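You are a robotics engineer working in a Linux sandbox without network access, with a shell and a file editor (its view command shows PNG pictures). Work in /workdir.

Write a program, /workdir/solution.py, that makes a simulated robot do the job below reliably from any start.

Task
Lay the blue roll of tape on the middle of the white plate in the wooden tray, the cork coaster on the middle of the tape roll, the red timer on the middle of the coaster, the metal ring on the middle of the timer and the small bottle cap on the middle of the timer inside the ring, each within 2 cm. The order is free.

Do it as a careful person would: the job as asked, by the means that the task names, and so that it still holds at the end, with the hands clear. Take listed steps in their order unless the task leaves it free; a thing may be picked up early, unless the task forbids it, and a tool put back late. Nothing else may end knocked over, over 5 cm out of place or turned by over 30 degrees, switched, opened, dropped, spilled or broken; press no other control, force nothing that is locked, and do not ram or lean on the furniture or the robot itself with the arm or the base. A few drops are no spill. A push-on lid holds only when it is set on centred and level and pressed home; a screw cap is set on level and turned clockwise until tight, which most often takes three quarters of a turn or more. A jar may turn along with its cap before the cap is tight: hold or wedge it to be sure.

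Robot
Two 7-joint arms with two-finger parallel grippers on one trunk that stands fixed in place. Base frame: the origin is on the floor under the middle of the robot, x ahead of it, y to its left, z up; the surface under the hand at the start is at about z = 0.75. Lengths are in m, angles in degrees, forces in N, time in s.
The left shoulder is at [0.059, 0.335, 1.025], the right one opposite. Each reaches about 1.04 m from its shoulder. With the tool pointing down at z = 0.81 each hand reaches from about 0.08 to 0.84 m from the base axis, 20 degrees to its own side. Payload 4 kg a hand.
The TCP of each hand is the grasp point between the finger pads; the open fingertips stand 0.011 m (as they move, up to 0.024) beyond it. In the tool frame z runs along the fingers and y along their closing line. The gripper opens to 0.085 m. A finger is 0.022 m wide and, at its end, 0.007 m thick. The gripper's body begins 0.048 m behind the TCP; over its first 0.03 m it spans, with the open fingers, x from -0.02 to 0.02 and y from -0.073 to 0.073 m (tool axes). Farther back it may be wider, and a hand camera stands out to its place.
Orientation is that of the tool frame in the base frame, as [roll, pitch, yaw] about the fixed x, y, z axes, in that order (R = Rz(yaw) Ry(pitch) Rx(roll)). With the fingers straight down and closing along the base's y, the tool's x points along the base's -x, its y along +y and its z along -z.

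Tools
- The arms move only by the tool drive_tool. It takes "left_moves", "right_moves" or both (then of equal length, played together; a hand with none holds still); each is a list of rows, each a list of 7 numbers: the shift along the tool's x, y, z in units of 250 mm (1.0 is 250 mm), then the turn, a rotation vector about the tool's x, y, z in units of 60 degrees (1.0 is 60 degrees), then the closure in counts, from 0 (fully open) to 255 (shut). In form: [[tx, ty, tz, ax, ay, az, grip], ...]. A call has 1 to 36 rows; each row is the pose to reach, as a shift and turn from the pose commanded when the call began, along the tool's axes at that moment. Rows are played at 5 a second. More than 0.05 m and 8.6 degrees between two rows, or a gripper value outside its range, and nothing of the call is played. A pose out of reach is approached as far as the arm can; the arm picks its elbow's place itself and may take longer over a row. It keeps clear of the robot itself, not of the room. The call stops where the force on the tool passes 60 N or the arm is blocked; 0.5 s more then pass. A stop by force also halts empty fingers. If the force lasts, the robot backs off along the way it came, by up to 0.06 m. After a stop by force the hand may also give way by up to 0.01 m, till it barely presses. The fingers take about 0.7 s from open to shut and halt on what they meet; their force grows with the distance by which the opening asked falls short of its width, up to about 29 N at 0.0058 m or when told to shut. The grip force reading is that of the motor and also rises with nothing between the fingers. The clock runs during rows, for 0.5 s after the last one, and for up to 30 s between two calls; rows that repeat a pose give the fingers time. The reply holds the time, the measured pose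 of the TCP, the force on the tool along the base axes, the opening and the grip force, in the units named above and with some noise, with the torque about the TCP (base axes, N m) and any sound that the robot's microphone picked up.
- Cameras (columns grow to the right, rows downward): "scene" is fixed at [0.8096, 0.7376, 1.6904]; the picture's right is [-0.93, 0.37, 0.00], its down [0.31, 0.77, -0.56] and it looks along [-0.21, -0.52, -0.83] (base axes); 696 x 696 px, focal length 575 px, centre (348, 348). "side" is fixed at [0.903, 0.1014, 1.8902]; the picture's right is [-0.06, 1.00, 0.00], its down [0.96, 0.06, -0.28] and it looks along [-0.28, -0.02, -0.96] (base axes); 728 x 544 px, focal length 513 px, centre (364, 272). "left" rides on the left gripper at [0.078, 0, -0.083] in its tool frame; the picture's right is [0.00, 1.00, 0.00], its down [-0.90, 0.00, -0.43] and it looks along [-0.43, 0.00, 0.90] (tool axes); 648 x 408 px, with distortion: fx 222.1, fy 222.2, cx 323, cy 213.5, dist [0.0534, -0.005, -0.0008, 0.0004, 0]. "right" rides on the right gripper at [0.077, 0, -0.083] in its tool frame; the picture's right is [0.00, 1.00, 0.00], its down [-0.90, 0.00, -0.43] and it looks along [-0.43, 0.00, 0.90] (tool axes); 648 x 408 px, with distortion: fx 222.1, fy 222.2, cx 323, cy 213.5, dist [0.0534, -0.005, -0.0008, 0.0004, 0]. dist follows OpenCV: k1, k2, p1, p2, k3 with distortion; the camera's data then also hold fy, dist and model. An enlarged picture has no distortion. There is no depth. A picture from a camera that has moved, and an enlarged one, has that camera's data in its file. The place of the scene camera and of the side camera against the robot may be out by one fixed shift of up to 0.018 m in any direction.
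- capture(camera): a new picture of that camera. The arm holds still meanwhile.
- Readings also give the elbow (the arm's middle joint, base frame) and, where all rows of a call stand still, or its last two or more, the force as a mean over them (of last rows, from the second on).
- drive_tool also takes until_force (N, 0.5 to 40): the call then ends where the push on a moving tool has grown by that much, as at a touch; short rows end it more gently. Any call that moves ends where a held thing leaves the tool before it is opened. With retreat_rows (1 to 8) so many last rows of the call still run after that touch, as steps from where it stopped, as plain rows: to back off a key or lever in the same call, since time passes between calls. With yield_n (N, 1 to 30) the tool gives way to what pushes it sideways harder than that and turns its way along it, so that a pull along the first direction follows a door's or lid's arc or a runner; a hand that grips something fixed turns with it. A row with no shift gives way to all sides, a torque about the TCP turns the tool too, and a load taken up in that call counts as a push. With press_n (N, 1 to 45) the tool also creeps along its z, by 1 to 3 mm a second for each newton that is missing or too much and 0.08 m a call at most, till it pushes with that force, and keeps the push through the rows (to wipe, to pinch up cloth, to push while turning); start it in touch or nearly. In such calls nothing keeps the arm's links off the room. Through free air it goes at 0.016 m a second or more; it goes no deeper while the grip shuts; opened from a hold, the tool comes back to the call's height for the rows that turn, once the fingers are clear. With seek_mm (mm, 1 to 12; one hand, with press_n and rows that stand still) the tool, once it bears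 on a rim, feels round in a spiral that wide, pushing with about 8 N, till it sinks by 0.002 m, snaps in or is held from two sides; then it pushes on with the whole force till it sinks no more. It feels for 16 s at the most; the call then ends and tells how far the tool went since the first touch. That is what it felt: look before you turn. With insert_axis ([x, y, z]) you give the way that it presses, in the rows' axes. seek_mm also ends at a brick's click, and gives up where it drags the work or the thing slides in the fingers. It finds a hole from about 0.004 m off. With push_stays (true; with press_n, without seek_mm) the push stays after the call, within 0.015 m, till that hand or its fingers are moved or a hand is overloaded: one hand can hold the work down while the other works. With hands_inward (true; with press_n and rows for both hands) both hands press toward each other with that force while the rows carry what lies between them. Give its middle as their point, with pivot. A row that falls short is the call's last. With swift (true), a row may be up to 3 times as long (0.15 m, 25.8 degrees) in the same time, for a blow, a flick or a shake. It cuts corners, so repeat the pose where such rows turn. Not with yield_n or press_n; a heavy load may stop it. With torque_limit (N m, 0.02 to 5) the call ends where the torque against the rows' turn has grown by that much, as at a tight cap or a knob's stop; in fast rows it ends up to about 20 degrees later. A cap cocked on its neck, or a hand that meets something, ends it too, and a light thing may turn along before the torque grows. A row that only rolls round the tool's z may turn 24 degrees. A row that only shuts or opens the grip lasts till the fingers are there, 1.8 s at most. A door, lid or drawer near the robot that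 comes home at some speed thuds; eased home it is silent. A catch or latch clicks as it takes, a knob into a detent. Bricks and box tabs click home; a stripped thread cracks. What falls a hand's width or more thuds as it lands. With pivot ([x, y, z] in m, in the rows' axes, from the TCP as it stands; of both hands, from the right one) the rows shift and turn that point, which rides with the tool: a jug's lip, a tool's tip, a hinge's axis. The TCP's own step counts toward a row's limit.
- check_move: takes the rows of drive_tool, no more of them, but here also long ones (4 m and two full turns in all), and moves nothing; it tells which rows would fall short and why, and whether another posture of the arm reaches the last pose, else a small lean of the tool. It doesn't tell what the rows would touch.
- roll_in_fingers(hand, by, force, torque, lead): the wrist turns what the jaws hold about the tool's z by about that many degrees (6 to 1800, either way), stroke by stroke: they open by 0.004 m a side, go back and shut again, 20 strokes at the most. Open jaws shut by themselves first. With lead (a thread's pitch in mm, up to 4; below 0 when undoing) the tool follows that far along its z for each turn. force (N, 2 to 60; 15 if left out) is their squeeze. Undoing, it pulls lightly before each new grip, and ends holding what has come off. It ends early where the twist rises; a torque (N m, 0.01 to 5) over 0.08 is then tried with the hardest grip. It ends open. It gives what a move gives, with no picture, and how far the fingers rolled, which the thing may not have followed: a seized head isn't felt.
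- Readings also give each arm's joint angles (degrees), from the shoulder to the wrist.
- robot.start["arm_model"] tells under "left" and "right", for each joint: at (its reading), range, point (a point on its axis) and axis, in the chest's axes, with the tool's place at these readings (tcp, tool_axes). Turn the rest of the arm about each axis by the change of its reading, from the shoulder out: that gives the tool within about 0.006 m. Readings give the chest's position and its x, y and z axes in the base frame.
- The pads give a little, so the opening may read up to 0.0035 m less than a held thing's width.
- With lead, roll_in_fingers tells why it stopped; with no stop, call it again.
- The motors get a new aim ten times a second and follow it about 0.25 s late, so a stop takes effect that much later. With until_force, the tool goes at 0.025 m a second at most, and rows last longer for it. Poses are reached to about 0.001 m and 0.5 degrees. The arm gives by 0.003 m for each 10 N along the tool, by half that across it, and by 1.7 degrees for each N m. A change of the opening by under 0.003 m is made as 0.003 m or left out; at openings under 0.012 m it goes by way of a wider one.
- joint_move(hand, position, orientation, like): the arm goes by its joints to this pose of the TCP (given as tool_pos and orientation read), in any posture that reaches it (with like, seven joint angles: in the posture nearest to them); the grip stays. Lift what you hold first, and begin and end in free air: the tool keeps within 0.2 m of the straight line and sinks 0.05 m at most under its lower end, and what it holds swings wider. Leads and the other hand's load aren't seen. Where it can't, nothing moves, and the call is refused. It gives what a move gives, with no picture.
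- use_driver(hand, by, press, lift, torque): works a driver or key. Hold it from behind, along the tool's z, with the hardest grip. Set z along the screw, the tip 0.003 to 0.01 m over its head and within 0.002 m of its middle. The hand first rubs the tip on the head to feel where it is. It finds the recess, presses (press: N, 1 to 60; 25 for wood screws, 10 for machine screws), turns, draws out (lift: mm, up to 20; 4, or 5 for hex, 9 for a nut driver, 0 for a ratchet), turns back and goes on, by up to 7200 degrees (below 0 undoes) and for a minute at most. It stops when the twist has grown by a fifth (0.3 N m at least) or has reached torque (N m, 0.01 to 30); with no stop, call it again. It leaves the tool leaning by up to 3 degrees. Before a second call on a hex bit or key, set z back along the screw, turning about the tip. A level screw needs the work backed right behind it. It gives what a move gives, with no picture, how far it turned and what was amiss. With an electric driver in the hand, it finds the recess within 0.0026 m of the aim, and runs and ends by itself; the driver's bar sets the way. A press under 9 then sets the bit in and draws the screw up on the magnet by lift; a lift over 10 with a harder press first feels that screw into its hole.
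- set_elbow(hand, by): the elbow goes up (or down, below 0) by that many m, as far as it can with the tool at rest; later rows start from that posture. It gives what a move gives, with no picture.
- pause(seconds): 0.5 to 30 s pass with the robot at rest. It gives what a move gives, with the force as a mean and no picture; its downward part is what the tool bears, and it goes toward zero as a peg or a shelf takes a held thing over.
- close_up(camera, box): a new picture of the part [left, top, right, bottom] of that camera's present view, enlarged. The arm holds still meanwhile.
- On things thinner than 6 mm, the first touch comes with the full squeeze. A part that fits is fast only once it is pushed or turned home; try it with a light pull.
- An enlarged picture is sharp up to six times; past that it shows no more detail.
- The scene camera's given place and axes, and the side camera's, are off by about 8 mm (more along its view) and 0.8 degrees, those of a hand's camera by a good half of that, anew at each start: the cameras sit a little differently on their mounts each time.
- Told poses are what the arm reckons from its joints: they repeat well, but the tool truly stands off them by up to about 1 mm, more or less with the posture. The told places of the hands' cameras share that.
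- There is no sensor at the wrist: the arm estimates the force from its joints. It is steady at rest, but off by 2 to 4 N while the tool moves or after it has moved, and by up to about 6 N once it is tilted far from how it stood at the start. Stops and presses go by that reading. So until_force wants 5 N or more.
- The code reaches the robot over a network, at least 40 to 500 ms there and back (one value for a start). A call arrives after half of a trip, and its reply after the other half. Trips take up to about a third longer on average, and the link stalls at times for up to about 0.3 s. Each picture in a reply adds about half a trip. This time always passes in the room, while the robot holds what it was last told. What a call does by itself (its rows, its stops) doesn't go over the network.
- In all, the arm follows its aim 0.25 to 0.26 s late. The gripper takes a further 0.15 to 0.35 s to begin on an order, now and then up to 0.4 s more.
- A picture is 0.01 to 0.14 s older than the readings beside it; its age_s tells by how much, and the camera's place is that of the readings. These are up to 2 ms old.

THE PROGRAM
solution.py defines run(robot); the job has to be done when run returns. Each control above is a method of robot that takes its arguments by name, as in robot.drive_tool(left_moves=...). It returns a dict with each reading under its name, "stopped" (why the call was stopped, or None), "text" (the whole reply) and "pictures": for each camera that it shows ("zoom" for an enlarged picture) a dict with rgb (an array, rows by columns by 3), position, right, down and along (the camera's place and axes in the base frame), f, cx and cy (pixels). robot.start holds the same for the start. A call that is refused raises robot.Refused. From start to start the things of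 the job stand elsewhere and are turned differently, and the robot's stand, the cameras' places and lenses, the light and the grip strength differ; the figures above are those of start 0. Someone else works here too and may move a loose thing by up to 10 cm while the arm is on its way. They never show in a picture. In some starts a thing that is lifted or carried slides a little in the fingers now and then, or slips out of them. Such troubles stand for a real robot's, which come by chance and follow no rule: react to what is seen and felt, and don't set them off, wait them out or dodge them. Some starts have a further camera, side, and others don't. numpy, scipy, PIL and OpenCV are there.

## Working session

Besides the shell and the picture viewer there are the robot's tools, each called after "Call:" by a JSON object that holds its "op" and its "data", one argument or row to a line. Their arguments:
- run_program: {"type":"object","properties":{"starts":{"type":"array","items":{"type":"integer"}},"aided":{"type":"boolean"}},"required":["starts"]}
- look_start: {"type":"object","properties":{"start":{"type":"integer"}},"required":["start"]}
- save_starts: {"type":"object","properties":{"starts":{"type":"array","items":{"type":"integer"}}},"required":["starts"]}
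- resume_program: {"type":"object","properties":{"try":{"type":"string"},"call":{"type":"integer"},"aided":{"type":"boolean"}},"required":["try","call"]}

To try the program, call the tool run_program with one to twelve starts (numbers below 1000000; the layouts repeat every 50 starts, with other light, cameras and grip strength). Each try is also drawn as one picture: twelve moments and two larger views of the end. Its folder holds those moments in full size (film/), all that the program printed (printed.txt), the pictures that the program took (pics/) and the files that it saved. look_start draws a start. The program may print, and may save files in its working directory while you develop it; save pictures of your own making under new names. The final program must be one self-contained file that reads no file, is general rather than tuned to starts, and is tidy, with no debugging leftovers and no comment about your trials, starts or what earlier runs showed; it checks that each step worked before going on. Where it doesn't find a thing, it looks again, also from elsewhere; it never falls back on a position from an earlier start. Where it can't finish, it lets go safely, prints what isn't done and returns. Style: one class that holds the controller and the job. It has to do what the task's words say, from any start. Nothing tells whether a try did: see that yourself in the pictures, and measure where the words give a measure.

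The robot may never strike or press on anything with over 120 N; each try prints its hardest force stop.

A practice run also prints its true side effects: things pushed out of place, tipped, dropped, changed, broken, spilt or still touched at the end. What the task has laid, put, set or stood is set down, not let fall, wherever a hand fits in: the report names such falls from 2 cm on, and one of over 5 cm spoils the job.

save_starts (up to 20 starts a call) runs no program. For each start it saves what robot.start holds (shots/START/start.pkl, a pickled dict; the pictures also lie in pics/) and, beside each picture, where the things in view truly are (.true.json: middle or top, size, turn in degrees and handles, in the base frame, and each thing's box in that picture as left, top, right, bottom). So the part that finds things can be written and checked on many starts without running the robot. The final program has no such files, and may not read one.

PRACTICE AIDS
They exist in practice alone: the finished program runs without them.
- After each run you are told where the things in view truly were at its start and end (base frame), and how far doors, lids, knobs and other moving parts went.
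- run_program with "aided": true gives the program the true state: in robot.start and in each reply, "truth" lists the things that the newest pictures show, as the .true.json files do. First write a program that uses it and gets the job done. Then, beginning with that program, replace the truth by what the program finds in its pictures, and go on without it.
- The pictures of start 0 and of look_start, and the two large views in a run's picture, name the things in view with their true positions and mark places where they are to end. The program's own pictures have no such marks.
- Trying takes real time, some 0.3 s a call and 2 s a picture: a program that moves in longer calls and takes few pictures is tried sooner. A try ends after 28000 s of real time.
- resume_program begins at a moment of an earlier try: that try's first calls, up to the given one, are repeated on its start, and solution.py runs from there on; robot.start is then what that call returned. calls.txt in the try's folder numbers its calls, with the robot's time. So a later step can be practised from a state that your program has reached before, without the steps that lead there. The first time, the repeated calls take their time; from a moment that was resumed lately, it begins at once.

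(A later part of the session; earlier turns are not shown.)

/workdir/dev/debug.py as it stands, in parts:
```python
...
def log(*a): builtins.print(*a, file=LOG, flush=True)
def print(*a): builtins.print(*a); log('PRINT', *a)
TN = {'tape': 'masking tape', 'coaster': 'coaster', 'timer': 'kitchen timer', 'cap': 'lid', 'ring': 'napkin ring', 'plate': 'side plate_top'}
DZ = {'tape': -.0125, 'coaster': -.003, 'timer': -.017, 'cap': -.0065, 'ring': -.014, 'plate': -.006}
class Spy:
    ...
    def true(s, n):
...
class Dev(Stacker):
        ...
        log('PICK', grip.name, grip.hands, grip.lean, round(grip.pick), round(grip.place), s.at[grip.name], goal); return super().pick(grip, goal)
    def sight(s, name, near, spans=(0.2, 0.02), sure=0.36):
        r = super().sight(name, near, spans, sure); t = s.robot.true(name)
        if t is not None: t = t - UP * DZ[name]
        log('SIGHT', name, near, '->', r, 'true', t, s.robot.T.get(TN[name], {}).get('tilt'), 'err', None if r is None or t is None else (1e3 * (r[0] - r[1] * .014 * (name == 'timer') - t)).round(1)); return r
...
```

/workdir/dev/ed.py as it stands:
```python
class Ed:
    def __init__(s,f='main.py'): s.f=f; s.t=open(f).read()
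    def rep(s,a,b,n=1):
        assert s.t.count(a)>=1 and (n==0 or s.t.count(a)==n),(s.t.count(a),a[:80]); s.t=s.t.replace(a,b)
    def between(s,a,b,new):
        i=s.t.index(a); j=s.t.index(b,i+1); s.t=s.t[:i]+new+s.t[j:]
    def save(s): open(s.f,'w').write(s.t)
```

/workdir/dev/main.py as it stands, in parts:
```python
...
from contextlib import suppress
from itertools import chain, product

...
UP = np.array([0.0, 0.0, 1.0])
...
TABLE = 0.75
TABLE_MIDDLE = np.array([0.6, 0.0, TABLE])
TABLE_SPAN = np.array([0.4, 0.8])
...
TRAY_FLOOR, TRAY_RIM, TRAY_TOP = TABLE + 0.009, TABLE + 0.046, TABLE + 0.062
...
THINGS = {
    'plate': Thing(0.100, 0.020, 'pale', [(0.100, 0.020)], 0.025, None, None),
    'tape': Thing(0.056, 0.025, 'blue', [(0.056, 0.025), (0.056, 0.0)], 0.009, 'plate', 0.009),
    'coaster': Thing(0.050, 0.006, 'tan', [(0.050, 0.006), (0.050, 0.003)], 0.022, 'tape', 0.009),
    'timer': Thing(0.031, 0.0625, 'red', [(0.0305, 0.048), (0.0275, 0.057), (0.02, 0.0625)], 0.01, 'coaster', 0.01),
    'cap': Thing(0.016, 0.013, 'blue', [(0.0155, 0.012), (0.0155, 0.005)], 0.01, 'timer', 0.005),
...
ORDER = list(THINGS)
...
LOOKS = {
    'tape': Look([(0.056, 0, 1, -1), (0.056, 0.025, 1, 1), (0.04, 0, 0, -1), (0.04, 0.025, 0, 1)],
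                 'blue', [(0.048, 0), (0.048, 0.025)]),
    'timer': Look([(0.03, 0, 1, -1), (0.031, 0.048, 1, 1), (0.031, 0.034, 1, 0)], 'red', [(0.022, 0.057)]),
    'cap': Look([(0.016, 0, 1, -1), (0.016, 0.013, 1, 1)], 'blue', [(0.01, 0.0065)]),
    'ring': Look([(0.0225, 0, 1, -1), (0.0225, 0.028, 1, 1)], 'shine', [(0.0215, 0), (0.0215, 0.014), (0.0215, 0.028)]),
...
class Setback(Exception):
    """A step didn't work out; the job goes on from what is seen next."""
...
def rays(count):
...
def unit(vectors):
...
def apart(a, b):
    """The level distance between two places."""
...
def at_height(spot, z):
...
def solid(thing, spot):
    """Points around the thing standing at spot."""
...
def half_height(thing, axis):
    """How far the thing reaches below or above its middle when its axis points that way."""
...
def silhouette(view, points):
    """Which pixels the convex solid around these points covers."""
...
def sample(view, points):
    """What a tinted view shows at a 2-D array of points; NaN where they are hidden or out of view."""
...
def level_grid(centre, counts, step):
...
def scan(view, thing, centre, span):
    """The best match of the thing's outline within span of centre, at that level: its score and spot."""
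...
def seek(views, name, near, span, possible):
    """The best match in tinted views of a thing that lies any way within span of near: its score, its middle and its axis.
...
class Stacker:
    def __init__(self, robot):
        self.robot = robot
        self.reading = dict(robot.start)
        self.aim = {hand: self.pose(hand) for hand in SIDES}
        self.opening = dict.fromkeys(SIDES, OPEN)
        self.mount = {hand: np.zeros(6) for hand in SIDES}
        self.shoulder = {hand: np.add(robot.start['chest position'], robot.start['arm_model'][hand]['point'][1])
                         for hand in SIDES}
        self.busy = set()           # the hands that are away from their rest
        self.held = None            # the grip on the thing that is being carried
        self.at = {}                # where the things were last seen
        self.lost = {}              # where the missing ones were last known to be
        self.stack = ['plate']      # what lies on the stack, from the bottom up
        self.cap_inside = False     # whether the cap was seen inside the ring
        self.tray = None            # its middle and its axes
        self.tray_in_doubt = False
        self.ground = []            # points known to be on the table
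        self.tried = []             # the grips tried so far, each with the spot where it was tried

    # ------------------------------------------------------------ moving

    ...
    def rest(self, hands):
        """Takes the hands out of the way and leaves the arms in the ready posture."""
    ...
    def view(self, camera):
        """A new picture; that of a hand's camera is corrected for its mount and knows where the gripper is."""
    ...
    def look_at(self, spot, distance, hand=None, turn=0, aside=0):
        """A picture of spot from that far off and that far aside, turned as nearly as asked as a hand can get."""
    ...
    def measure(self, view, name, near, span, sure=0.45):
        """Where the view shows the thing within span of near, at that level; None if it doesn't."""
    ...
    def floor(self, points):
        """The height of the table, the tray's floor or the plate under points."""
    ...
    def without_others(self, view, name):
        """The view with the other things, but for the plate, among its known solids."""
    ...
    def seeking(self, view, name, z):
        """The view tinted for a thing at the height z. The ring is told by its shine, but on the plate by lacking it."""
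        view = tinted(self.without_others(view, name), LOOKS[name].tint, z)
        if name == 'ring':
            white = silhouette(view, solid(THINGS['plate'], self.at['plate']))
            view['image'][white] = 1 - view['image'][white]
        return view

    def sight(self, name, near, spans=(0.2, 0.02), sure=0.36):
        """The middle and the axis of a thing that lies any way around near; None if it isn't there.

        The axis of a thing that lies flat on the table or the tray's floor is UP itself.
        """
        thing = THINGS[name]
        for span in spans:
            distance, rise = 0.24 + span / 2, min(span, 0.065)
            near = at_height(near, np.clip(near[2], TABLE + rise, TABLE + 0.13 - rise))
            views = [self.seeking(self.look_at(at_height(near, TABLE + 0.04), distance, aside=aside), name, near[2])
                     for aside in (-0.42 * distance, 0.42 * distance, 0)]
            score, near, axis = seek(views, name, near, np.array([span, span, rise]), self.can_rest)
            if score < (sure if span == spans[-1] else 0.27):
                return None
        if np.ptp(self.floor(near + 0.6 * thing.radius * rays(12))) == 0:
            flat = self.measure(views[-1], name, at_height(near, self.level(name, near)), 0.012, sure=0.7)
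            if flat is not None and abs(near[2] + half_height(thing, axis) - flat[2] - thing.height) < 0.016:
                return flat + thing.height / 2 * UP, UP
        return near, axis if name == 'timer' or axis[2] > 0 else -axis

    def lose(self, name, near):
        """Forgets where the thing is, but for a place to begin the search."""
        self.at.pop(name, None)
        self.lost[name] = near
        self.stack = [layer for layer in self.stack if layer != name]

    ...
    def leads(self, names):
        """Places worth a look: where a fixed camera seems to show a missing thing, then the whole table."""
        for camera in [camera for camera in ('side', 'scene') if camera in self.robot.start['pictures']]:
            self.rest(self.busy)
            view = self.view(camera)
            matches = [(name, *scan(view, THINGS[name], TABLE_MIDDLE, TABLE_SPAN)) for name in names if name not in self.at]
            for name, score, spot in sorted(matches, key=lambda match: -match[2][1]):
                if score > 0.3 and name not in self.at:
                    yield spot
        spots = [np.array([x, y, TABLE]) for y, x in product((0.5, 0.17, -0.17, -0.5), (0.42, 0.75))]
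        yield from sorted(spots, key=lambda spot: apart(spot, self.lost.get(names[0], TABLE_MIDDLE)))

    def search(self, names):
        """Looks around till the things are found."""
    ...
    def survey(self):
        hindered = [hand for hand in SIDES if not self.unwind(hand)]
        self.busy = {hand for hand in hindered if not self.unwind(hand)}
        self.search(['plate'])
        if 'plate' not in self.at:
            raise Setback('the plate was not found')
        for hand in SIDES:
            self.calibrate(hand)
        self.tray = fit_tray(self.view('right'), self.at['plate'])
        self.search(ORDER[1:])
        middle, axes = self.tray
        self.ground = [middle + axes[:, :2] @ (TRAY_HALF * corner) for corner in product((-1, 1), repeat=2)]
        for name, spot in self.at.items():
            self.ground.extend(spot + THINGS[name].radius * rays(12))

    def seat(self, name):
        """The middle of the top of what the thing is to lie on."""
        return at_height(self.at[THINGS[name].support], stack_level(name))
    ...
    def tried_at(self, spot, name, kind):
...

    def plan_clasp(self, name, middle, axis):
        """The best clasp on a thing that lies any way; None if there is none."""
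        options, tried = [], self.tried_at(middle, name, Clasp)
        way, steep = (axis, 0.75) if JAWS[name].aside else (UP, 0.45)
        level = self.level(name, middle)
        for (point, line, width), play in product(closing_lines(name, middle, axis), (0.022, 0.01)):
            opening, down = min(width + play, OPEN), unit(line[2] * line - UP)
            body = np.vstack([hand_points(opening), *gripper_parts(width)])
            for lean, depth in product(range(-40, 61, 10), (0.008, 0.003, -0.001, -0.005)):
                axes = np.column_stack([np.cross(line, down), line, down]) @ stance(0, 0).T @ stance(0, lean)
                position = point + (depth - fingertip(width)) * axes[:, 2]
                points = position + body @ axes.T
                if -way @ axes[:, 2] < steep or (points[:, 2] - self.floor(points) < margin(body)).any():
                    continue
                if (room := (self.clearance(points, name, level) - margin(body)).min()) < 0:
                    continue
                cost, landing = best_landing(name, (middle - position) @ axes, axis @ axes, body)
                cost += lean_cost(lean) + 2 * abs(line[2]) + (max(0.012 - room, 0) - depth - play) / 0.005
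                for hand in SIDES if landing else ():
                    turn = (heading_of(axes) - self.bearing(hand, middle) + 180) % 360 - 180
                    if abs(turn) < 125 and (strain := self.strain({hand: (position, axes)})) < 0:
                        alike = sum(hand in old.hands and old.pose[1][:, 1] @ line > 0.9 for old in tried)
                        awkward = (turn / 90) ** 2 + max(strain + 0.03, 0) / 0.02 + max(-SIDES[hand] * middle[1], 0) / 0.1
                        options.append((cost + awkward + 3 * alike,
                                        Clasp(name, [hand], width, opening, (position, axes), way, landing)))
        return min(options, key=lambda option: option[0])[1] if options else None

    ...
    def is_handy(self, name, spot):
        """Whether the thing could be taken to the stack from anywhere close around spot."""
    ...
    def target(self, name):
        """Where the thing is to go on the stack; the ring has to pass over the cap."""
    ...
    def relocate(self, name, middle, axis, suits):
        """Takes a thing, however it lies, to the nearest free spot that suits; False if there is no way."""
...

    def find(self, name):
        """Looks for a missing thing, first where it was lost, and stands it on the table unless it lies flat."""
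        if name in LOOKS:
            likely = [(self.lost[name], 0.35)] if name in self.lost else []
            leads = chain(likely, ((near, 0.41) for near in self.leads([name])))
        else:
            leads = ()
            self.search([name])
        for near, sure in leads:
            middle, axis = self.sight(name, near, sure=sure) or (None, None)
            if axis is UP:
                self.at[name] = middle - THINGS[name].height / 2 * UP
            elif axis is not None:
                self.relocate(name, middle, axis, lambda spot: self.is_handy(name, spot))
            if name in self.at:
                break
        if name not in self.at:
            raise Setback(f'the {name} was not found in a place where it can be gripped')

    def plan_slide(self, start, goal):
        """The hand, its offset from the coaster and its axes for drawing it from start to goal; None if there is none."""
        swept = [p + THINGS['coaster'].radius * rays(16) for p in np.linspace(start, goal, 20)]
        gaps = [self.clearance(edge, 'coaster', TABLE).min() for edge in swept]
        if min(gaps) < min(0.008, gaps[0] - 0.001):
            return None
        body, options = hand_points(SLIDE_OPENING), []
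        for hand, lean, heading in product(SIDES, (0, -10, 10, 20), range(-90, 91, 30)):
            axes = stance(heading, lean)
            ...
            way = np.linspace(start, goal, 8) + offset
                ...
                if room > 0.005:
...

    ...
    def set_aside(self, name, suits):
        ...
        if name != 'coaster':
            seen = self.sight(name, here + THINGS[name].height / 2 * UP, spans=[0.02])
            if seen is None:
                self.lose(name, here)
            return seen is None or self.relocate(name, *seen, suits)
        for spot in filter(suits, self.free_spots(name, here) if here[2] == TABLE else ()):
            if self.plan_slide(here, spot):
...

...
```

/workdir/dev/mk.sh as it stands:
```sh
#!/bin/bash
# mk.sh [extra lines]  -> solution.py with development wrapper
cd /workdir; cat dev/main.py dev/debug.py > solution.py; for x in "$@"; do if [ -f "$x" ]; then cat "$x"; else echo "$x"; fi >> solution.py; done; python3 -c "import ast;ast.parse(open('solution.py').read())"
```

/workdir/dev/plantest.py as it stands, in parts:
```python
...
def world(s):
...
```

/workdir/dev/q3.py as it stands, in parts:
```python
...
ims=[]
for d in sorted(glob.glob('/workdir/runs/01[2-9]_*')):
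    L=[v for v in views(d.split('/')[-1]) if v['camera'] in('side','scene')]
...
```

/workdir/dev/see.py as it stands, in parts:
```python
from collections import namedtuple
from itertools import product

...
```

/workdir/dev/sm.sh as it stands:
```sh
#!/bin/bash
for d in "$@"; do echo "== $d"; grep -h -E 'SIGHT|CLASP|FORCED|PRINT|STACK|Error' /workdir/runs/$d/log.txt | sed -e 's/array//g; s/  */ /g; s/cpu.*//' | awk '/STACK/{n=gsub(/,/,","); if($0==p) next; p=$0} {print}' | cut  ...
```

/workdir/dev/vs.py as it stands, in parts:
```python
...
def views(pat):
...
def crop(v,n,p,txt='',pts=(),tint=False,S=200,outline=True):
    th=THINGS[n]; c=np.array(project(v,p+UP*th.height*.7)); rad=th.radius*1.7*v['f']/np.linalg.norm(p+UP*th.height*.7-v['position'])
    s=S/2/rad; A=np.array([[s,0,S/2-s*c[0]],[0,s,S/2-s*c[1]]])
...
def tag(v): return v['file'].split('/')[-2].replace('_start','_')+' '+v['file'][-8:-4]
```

View /workdir/dev/m.png

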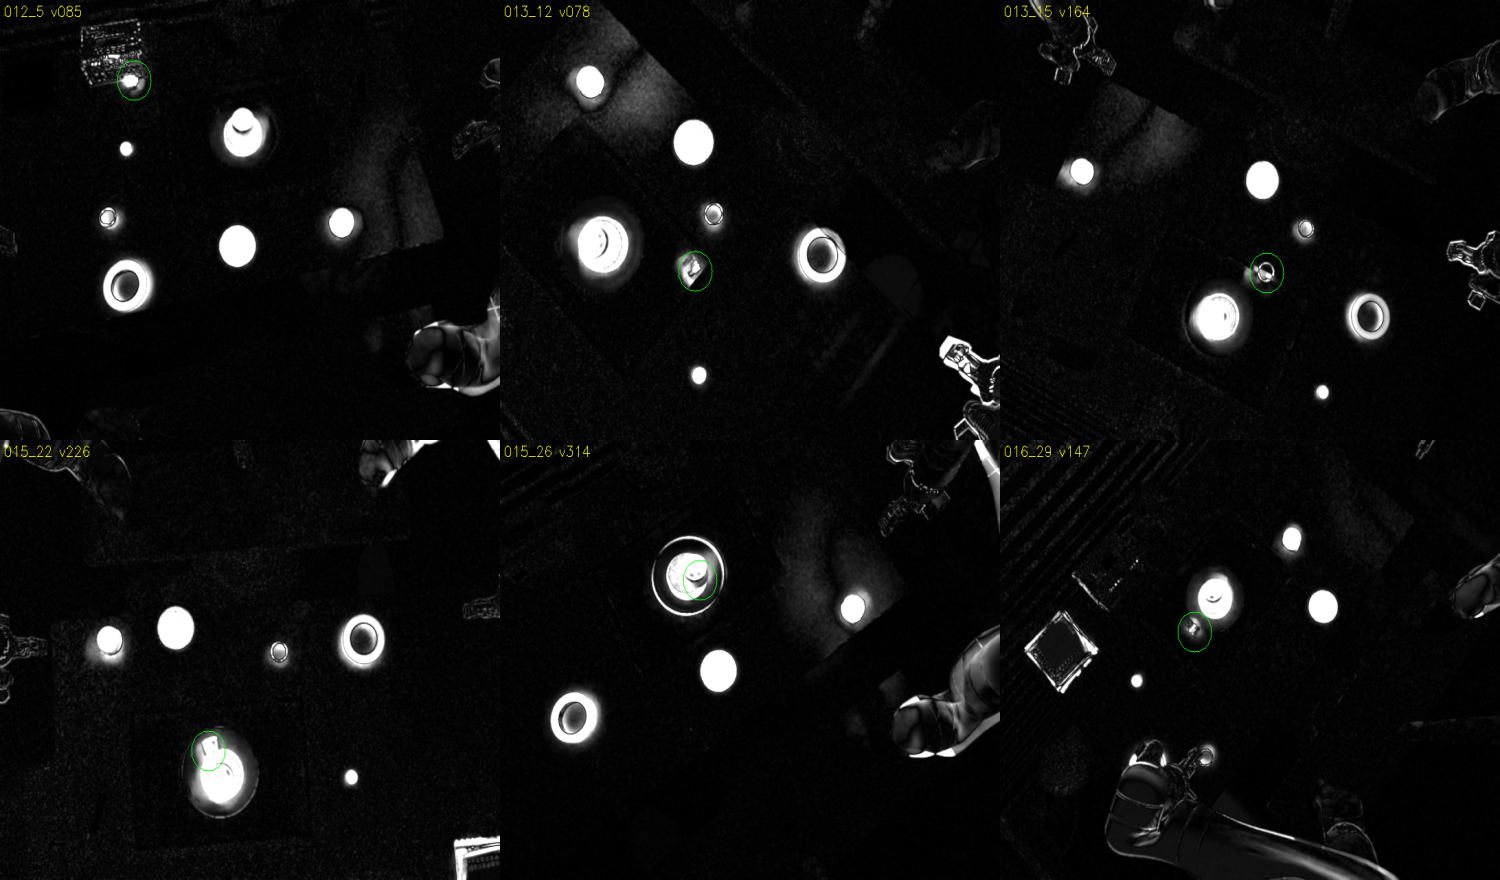

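```bash
cd /workdir/dev; python3 - <<'E'
from ed import Ed
e=Ed()
e.rep('''def is_bare(view, spot, radius):''','''def changed_spots(before, after):
    """The places over the table where a fixed camera's picture has changed, but for those behind its known solids."""
    shades = [np.log(cv2.GaussianBlur(view['rgb'].astype(np.float32), (0, 0), 1) + 20) for view in (before, after)]
    change = shades[1] - shades[0]
    image = np.minimum(np.abs(change - np.median(change, axis=(0, 1))).max(axis=2), 0.6)
    for part in after['hidden']:
        image[silhouette(after, part)] = 0
    grid = level_grid(TABLE_MIDDLE + 0.025 * UP, (TABLE_SPAN / 0.004).astype(int), 0.004)
    level = cv2.GaussianBlur(np.nan_to_num(sample(dict(after, image=image), grid)), (0, 0), 3)
    return list(grid[(level > 0.2) & (level == cv2.dilate(level, np.ones((31, 31))))])


def is_bare(view, spot, radius):''')
e.save()
E
cat > q4.py <<'E'
from vs import *
np.set_printoptions(precision=2)
for d in sorted(glob.glob('/workdir/runs/01[2-9]_*')):
    L=[v for v in views(d.split('/')[-1]) if v['camera'] in('side','scene')]
    A=[v for v in L if v['camera']=='side']
    if len(A)>2:
        b,a=A[1],A[2]; at=a['at']
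        sc,p=scan(b,THINGS['plate'],b['at']['plate'],0.06); sh=b['at']['plate']-p
        a=dict(a,position=a['position']+sh,hidden=[solid(THINGS[o],s) for o,s in at.items() if o!='plate'])
        lost=[n for n in ORDER if n not in at][0]; T=a['T'][lost]
        print(tag(a),lost,T,'shift',sh*1e3,round(float(sc),2))
        first=A[1]['T']
        for s in sorted(changed_spots(b,a),key=lambda s:apart(s,T)):
            old=[n for n in ORDER[1:] if first[n] is not None and apart(first[n],s)<THINGS[n].radius+.02]
            print('   ',s[:2],'%.0f'%(1e3*apart(s,T)),old,end='')
        print()
E
python3 q4.py
```

```text
012_5 v085 ring [0.91 0.26 0.76] shift [ 2. -6.  0.] 1.0
    [0.91 0.27] 5 []    [0.71 0.3 ] 209 ['cap']    [0.53 0.37] 396 ['ring']    [ 0.69 -0.12] 439 []    [0.34 0.28] 570 ['tape']    [0.39 0.02] 578 ['coaster']    [0.34 0.37] 584 ['tape']    [ 0.39 -0.27] 750 ['timer']
013_12 v078 ring [0.62 0.02 0.77] shift [ 2. 12.  0.] 1.0
    [0.63 0.02] 7 []    [ 0.5  -0.02] 127 ['ring']    [0.77 0.18] 217 ['cap']    [ 0.42 -0.16] 268 ['coaster']    [0.38 0.28] 354 ['tape']    [ 0.5  -0.45] 488 ['timer']    [0.33 0.59] 636 []
013_15 v084 ring [0.61 0.08 0.8 ] shift [0. 6. 0.] 1.0
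    [0.62 0.08] 8 []    [0.46 0.14] 168 ['ring']    [ 0.81 -0.06] 237 []    [ 0.4  -0.03] 238 ['coaster']    [0.6  0.35] 275 ['tape']    [0.8  0.35] 332 ['cap']    [ 0.62 -0.54] 613 ['timer']
015_22 v076 ring [ 0.62 -0.13  0.78] shift [12. -4.  0.] 1.0
    [ 0.61 -0.14] 8 []    [ 0.75 -0.09] 135 []    [ 0.34 -0.21] 285 ['coaster']    [0.42 0.07] 288 ['ring']    [ 0.36 -0.39] 367 ['timer']    [0.72 0.24] 385 ['cap']    [0.43 0.26] 431 ['tape']    [0.38 0.32] 517 ['tape']    [0.36 0.59] 768 []
015_26 v053 timer [ 0.65 -0.1   0.8 ] shift [-20.   2.   0.] 1.0
    [ 0.68 -0.16] 60 []    [0.63 0.  ] 111 []    [ 0.43 -0.03] 238 ['coaster']    [0.52 0.32] 441 ['tape']    [ 0.35 -0.43] 449 ['timer']    [ 0.61 -0.8 ] 698 []
016_29 v087 ring [0.68 0.24 0.77] shift [-16.   4.   0.] 1.0
    [0.68 0.24] 5 []    [0.7  0.06] 186 []    [0.72 0.48] 238 ['cap']    [0.4  0.49] 375 ['ring']    [0.5  0.58] 381 ['tape']    [0.57 0.64] 409 ['tape']    [ 0.6 -0.2] 449 ['timer']    [ 0.38 -0.1 ] 453 ['coaster']    [0.4  0.71] 540 []    [0.2  0.52] 553 []
```

```bash
cd /workdir/dev; python3 - <<'E'
from ed import Ed
e=Ed()
e.rep('''        image[silhouette(after, part)] = 0
    grid''','''        image[silhouette(after, part + 0.2 * (part - part.mean(axis=0)))] = 0
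    grid''')
e.rep('''        self.ground = []            # points known to be on the table
''','''        self.ground = []            # points known to be on the table
        self.overviews = {}         # the fixed cameras' pictures from before the job
        self.origins = []           # where the things lay in them
''')
e.between("    def sight(self, name, near","    def lose(self",'''    def sight(self, name, near, span):
        """The best match of a thing that lies any way within span of near: its score, its middle and its axis.

        The axis of a thing that lies flat on the table or the tray's floor is UP itself.
        """
        thing = THINGS[name]
        for reach in sorted({span, 0.02}, reverse=True):
            distance, rise = 0.24 + reach / 2, min(reach, 0.065)
            near = at_height(near, np.clip(near[2], TABLE + rise, TABLE + 0.13 - rise))
            views = [self.seeking(self.look_at(at_height(near, TABLE + 0.04), distance, aside=aside), name, near[2])
                     for aside in (-0.42 * distance, 0.42 * distance, 0)]
            score, near, axis = seek(views, name, near, np.array([reach, reach, rise]), self.can_rest)
            if score < 0.24:
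                return score, near, axis
        if np.ptp(self.floor(near + 0.6 * thing.radius * rays(12))) == 0:
            flat = self.measure(views[-1], name, at_height(near, self.level(name, near)), 0.012, sure=0.7)
            if flat is not None and abs(near[2] + half_height(thing, axis) - flat[2] - thing.height) < 0.016:
                return 1, flat + thing.height / 2 * UP, UP
        return score, near, axis if name == 'timer' or axis[2] > 0 else -axis

    def traces(self, name):
        """Places where the fixed cameras show something new, the likeliest for the lost thing first."""
        self.rest(self.busy)
        spots = []
        for camera, before in self.overviews.items():
            after = self.without_others(dict(self.view(camera), position=before['position']), name)
            spots += [spot for spot in changed_spots(before, after) if all(apart(spot, old) > 0.04 for old in spots)]
        return sorted(spots, key=lambda spot: apart(spot, self.lost[name]) + 0.3 * (apart(self.origins, spot).min() < 0.06))

    def track(self, name):
        """The middle and the axis of a lost thing, sought at its traces and around where it was lost; else None."""
        leads = [(spot, THINGS[name].radius + 0.04) for spot in self.traces(name)[:6]]
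        leads.insert(2, (self.lost[name], 0.2))
        best, found = 0.29, None
        for near, span in leads:
            score, middle, axis = self.sight(name, near, span)
            score -= 0.3 * span + 0.04 * len(self.tried_at(middle, name, Clasp))
            if score > best:
                best, found = score, (middle, axis)
            if best > 0.38:
                break
        return found

''')
e.rep('''        for camera in [camera for camera in ('side', 'scene') if camera in self.robot.start['pictures']]:
''','''        for camera in self.fixed_cameras:
''')
e.rep('''        self.busy = set()           # the hands''','''        self.fixed_cameras = [camera for camera in ('side', 'scene') if camera in robot.start['pictures']]
        self.busy = set()           # the hands''')
e.rep('''        self.search(ORDER[1:])
        middle, axes = self.tray
''','''        self.search(ORDER[1:])
        self.rest(self.busy)
        for camera in self.fixed_cameras:
            view = self.overviews[camera] = self.view(camera)
            view['position'] = view['position'] + self.at['plate'] - scan(view, THINGS['plate'], self.at['plate'], 0.05)[1]
        self.origins = np.array([spot for name, spot in self.at.items()])
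        middle, axes = self.tray
''')
e.between("    def find(self, name):","    def plan_slide(",'''    def find(self, name):
        """Looks for a missing thing, and stands it on the table unless it lies flat."""
        found = self.track(name) if name in LOOKS and name in self.lost else None
        if found is None:
            self.search([name])
        elif found[1] is UP:
            self.at[name] = found[0] - THINGS[name].height / 2 * UP
        elif not self.relocate(name, *found, lambda spot: self.is_handy(name, spot)):
            raise Setback(f'the {name} lies where it cannot be gripped')
        if name not in self.at:
            raise Setback(f'the {name} was not found')

''')
e.rep('''            seen = self.sight(name, here + THINGS[name].height / 2 * UP, spans=[0.02])
            if seen is None:
                self.lose(name, here)
            return seen is None or self.relocate(name, *seen, suits)
''','''            score, middle, axis = self.sight(name, here + THINGS[name].height / 2 * UP, 0.02)
            if score > 0.33:
                return self.relocate(name, middle, axis, suits)
            self.lose(name, here)
            return True
''')
e.rep("self.origins = np.array([spot for name, spot in self.at.items()])","self.origins = np.array(list(self.at.values()))")
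e.rep("from itertools import chain, product","from itertools import product")
e.rep("white = silhouette(view, solid(THINGS['plate'], self.at['plate']))","white = silhouette(view, self.at['plate'] + THINGS['plate'].height * UP + THINGS['plate'].radius * rays(48))")
e.save()
e=Ed('debug.py')
e.between("    def sight(s, name","    def plan_clasp(",'''    def sight(s, name, near, span):
        r = super().sight(name, near, span); t = s.robot.true(name)
        if t is not None: t = t - UP * DZ[name]
        log('SIGHT', name, near.round(2), round(span, 2), '-> %.2f' % r[0], r[1].round(3), r[2].round(2), 'true', t, s.robot.T.get(TN[name], {}).get('tilt'), 'err', None if t is None else (1e3 * (r[1] - r[2] * .014 * (name == 'timer') - t)).round(0)); return r
    def traces(s, name):
        r = super().traces(name); t = s.robot.true(name); log('TRACES', name, [round(1e3 * apart(x, t)) for x in r]); return r
''')
e.save()
E
grep -n "chain" main.py; sed -i 's/SIGHT|CLASP/SIGHT|TRACES|CLASP/' sm.sh
cat > p4.py <<'E'
from plantest import *
def ax(tilt,az): t,a=np.radians([tilt,az]); return np.array([np.sin(t)*np.cos(a),np.sin(t)*np.sin(a),np.cos(t)])
for s in (27,4):
  for n,a,h,r in (('cap',UP,.0065,.016),('ring',ax(90,30),.023,.024)):
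    print(s,n,world(s).at['plate'])
    for x in (.143-r,.05,-.05,-.143+r+.01,-.143+r):
        row=''
        for y in (.218-r,.208-r,.15,-.15,-.218+r):
            k=world(s); c=at_height(k.at['plate']+[x,y,0],TRAY_FLOOR+h)
            for m in ORDER[1:ORDER.index(n)]: k.at[m]=k.target(m); k.stack.append(m)
            del k.at[n]; cl=k.plan_clasp(n,c,a); row+=' -' if cl is None else ' '+cl.hands[0][0]
        print(round(x,3),row,flush=True)
E
timeout 550 python3 p4.py
```

```text
27 cap [0.73  0.003 0.759]
0.127  - - l r -
0.05  - l l r -
-0.05  l l l r r
-0.117  - - l r -
-0.127  - - l r -
27 ring [0.73  0.003 0.759]
0.119  - l l r -
0.05  - l l r l
-0.05  l l l r r
-0.109  l l l r r
-0.119  l l l r -
4 cap [0.731 0.    0.759]
0.127  - - l r -
0.05  - l l r -
-0.05  l l l r r
-0.117  - - l r -
-0.127  - - l r -
4 ring [0.731 0.    0.759]
0.119  - l l r -
0.05  - l l r r
-0.05  l l l r r
-0.109  l l l r r
-0.119  l l l r -
```

```bash
cd /workdir/dev; sed -i 's/cl=k.plan_clasp(n,c,a); row/cl=k.plan_clasp(n,c,a) or k.plan_clasp(n,c,unit(a-[.2,0,0])) or k.plan_clasp(n,c,unit(a+[.2,0,0])); row/' p4.py; sed -i 's/for s in (27,4)/for s in (27,28,29)/; s/,(.ring.,ax(90,30),.023,.024))/,)/' p4.py; timeout 550 python3 p4.py
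```

```text
27 cap [0.73  0.003 0.759]
0.127  - - l r -
0.05  l l l r -
-0.05  l l l r r
-0.117  - - l r -
-0.127  - - l r -
28 cap [0.78  0.109 0.759]
0.127  - - l - -
0.05  - l l l -
-0.05  l l l r l
-0.117  - - l r -
-0.127  - - l r -
29 cap [0.68  0.13  0.759]
0.127  - - l r -
0.05  l l l l l
-0.05  l l l l r
-0.117  - l l r -
-0.127  - - l r -
```

```bash
cd /workdir/dev; python3 - <<'E'
from ed import Ed
e=Ed()
e.rep('''        clasp = self.plan_clasp(name, middle, axis)
        radius, view''','''        clasp = self.plan_clasp(name, middle, axis) or self.plan_clasp(name, middle, unit(axis - [0.2, 0, 0]))
        radius, view''')
e.rep('''        """Takes a thing, however it lies, to the nearest free spot that suits; False if there is no way."""''',
'''        """Takes a thing, however it lies, to the nearest free spot that suits; False if there is no way.

        If it is out of reach for a square grip, it is gripped a little askew.
        """''')
e.save()
E
./mk.sh "Dev.DROP={'tape':['wall'],'timer':['wall'],'cap':['wall'],'ring':['wall']}"
```

```text
(no output)
```

Call:
{"op": "run_program", "data": {
  "starts": [27,29,30,31],
  "aided": true
}}

```text
start 27: the program ran to its end; ended at 767 s after 420 calls; force stops 0; side effects: none; picture: runs/017_start27/film.png
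truly, at the start (base frame, m): masking tape middle [0.668, 0.379, 0.762], turned 3.0 degrees; side plate top [0.73, 0.003, 0.765], turned -90.0 degrees; coaster middle [0.498, -0.125, 0.753], turned -13.0 degrees; kitchen timer middle [0.643, -0.514, 0.767], turned 75.0 degrees; coaster top [0.498, -0.125, 0.756], turned -13.0 degrees; napkin ring middle [0.522, 0.187, 0.764], turned 137.0 degrees; dial middle [0.643, -0.514, 0.798], turned to 0.0 degrees (shut 0.0, open 355.0); lid middle [0.77, 0.353, 0.756], turned -90.0 degrees; side plate middle [0.73, 0.003, 0.769], turned -90.0 degrees; wooden tray middle [0.73, 0.003, 0.781], turned -90.0 degrees
truly, at the end (base frame, m): masking tape middle [0.731, 0.004, 0.778], turned 1.0 degrees; coaster middle [0.73, 0.004, 0.793], turned -2.0 degrees; kitchen timer middle [0.727, 0.001, 0.813], turned 95.0 degrees; napkin ring middle [0.728, 0.001, 0.872], turned 175.0 degrees; dial middle [0.727, 0.001, 0.844], turned to 0.2 degrees (shut 0.0, open 355.0); lid middle [0.728, 0.001, 0.865], turned 93.0 degrees
truly, parts that move: dial turns from 0 (shut) to 355 (open) degrees: 0 at the start, 0 to 0.3 on the way, 0.2 at the end; box end flap turns from 0 (shut) to 90 (open) degrees: 0 at the start, 0 to 0 on the way, 0 at the end
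Setback: the tape is not in the fingers
Setback: the timer is not in the fingers
Setback: the cap is not in the fingers
Setback: the ring is not in the fingers
Setback: the ring is not in the fingers
The stack is complete.

start 29: the program ran to its end; ended at 935 s after 452 calls; force stops 0; side effects: none; picture: runs/017_start29/film.png
truly, at the start (base frame, m): masking tape middle [0.524, 0.627, 0.762], turned 112.0 degrees; side plate top [0.68, 0.13, 0.765], turned -90.0 degrees; coaster middle [0.383, -0.105, 0.753], turned 151.0 degrees; kitchen timer middle [0.596, -0.185, 0.767], turned 128.0 degrees; coaster top [0.383, -0.105, 0.756], turned 151.0 degrees; napkin ring middle [0.4, 0.484, 0.764], turned -99.0 degrees; dial middle [0.596, -0.185, 0.798], turned to 0.0 degrees (shut 0.0, open 355.0); lid middle [0.72, 0.48, 0.756], turned -90.0 degrees; side plate middle [0.68, 0.13, 0.769], turned -90.0 degrees; wooden tray middle [0.68, 0.13, 0.781], turned -90.0 degrees
truly, at the end (base frame, m): masking tape middle [0.68, 0.131, 0.778], turned 109.0 degrees; coaster middle [0.679, 0.13, 0.793], turned 130.0 degrees; kitchen timer middle [0.68, 0.129, 0.813], turned 157.0 degrees; napkin ring middle [0.681, 0.128, 0.872], turned -11.0 degrees; dial middle [0.68, 0.129, 0.844], turned to 1.0 degrees (shut 0.0, open 355.0); lid middle [0.68, 0.128, 0.865], turned 167.0 degrees
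truly, parts that move: dial turns from 0 (shut) to 355 (open) degrees: 0 at the start, 0 to 1.1 on the way, 1 at the end; box end flap turns from 0 (shut) to 90 (open) degrees: 0 at the start, 0 to 0 on the way, 0 at the end
Setback: the tape is not in the fingers
Setback: the tape is not in the fingers
Setback: the timer is not in the fingers
Setback: the cap is not in the fingers
Setback: stopped in row 8 (left hand): the held thing left the tool; the commanded pose is now the measured one
Setback: the ring is not in the fingers
The stack is complete.

start 30: the program ran to its end; ended at 702 s after 390 calls; force stops 0; side effects: none; picture: runs/017_start30/film.png
truly, at the start (base frame, m): masking tape middle [0.551, 0.37, 0.762], turned 29.0 degrees; side plate top [0.73, -0.005, 0.765], turned -90.0 degrees; coaster middle [0.409, -0.135, 0.753], turned -155.0 degrees; kitchen timer middle [0.671, -0.351, 0.767], turned -57.0 degrees; coaster top [0.409, -0.135, 0.756], turned -155.0 degrees; napkin ring middle [0.429, 0.238, 0.764], turned -139.0 degrees; dial middle [0.671, -0.351, 0.798], turned to 0.0 degrees (shut 0.0, open 355.0); lid middle [0.77, 0.345, 0.756], turned -90.0 degrees
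truly, at the end (base frame, m): masking tape middle [0.731, -0.005, 0.778], turned 6.0 degrees; coaster middle [0.731, -0.006, 0.793], turned -173.0 degrees; kitchen timer middle [0.73, -0.006, 0.813], turned 4.0 degrees; napkin ring middle [0.729, -0.006, 0.872], turned -56.0 degrees; dial middle [0.73, -0.006, 0.844], turned to 0.3 degrees (shut 0.0, open 355.0); lid middle [0.73, -0.007, 0.865], turned 103.0 degrees
truly, parts that move: dial turns from 0 (shut) to 355 (open) degrees: 0 at the start, 0 to 1 on the way, 0.3 at the end; box end flap turns from 0 (shut) to 90 (open) degrees: 0 at the start, 0 to 0 on the way, 0 at the end
Setback: the tape is not in the fingers
Setback: the timer is not in the fingers
Setback: the cap is not in the fingers
Setback: the ring is not in the fingers
The stack is complete.

start 31: the program ran to its end; ended at 787 s after 430 calls; force stops 0; side effects: coaster was dropped, not set down; coaster was let fall 6 cm into its place; picture: runs/017_start31/film.png
truly, at the start (base frame, m): masking tape middle [0.454, 0.336, 0.762], turned 10.0 degrees; side plate top [0.68, -0.086, 0.765], turned -90.0 degrees; coaster middle [0.404, -0.359, 0.753], turned 108.0 degrees; kitchen timer middle [0.686, -0.421, 0.767], turned -7.0 degrees; coaster top [0.404, -0.359, 0.756], turned 108.0 degrees; napkin ring middle [0.465, 0.149, 0.764], turned -54.0 degrees; dial middle [0.686, -0.421, 0.798], turned to 0.0 degrees (shut 0.0, open 355.0); lid middle [0.72, 0.264, 0.756], turned -90.0 degrees; marker pen middle [0.767, -0.503, 0.759], turned -110.0 degrees; marker cap middle [0.816, -0.519, 0.758], turned -110.0 degrees; side plate middle [0.68, -0.086, 0.769], turned -90.0 degrees; wooden tray middle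 [0.68, -0.086, 0.781], turned -90.0 degrees
truly, at the end (base frame, m): masking tape middle [0.682, -0.087, 0.778], turned -39.0 degrees; side plate top [0.682, -0.086, 0.765], turned -91.0 degrees; coaster middle [0.585, -0.075, 0.782], turned 120.0 degrees; kitchen timer middle [0.686, -0.421, 0.767], turned -7.0 degrees; coaster top [0.584, -0.075, 0.785], turned 120.0 degrees; napkin ring middle [0.465, 0.149, 0.764], turned -54.0 degrees; dial middle [0.686, -0.421, 0.798], turned to 0.0 degrees (shut 0.0, open 355.0); lid middle [0.72, 0.264, 0.756], turned -90.0 degrees; marker pen middle [0.767, -0.503, 0.759], turned -110.0 degrees
truly, parts that move: dial turns from 0 (shut) to 355 (open) degrees: 0 at the start, 0 to 0 on the way, 0 at the end; box end flap turns from 0 (shut) to 90 (open) degrees: 0 at the start, 0 to 0 on the way, 0 at the end
Setback: the tape is not in the fingers
Setback: the coaster is not seen level between the hands
Setback: the coaster is not seen level between the hands
Setback: the coaster is not seen level between the hands
Setback: the coaster is not seen level between the hands
Setback: the coaster is not seen level between the hands
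Setback: the coaster is not seen level between the hands
Setback: the coaster is not seen level between the hands
Setback: the coaster is not seen level between the hands
Not done: coaster, timer, cap, ring
```

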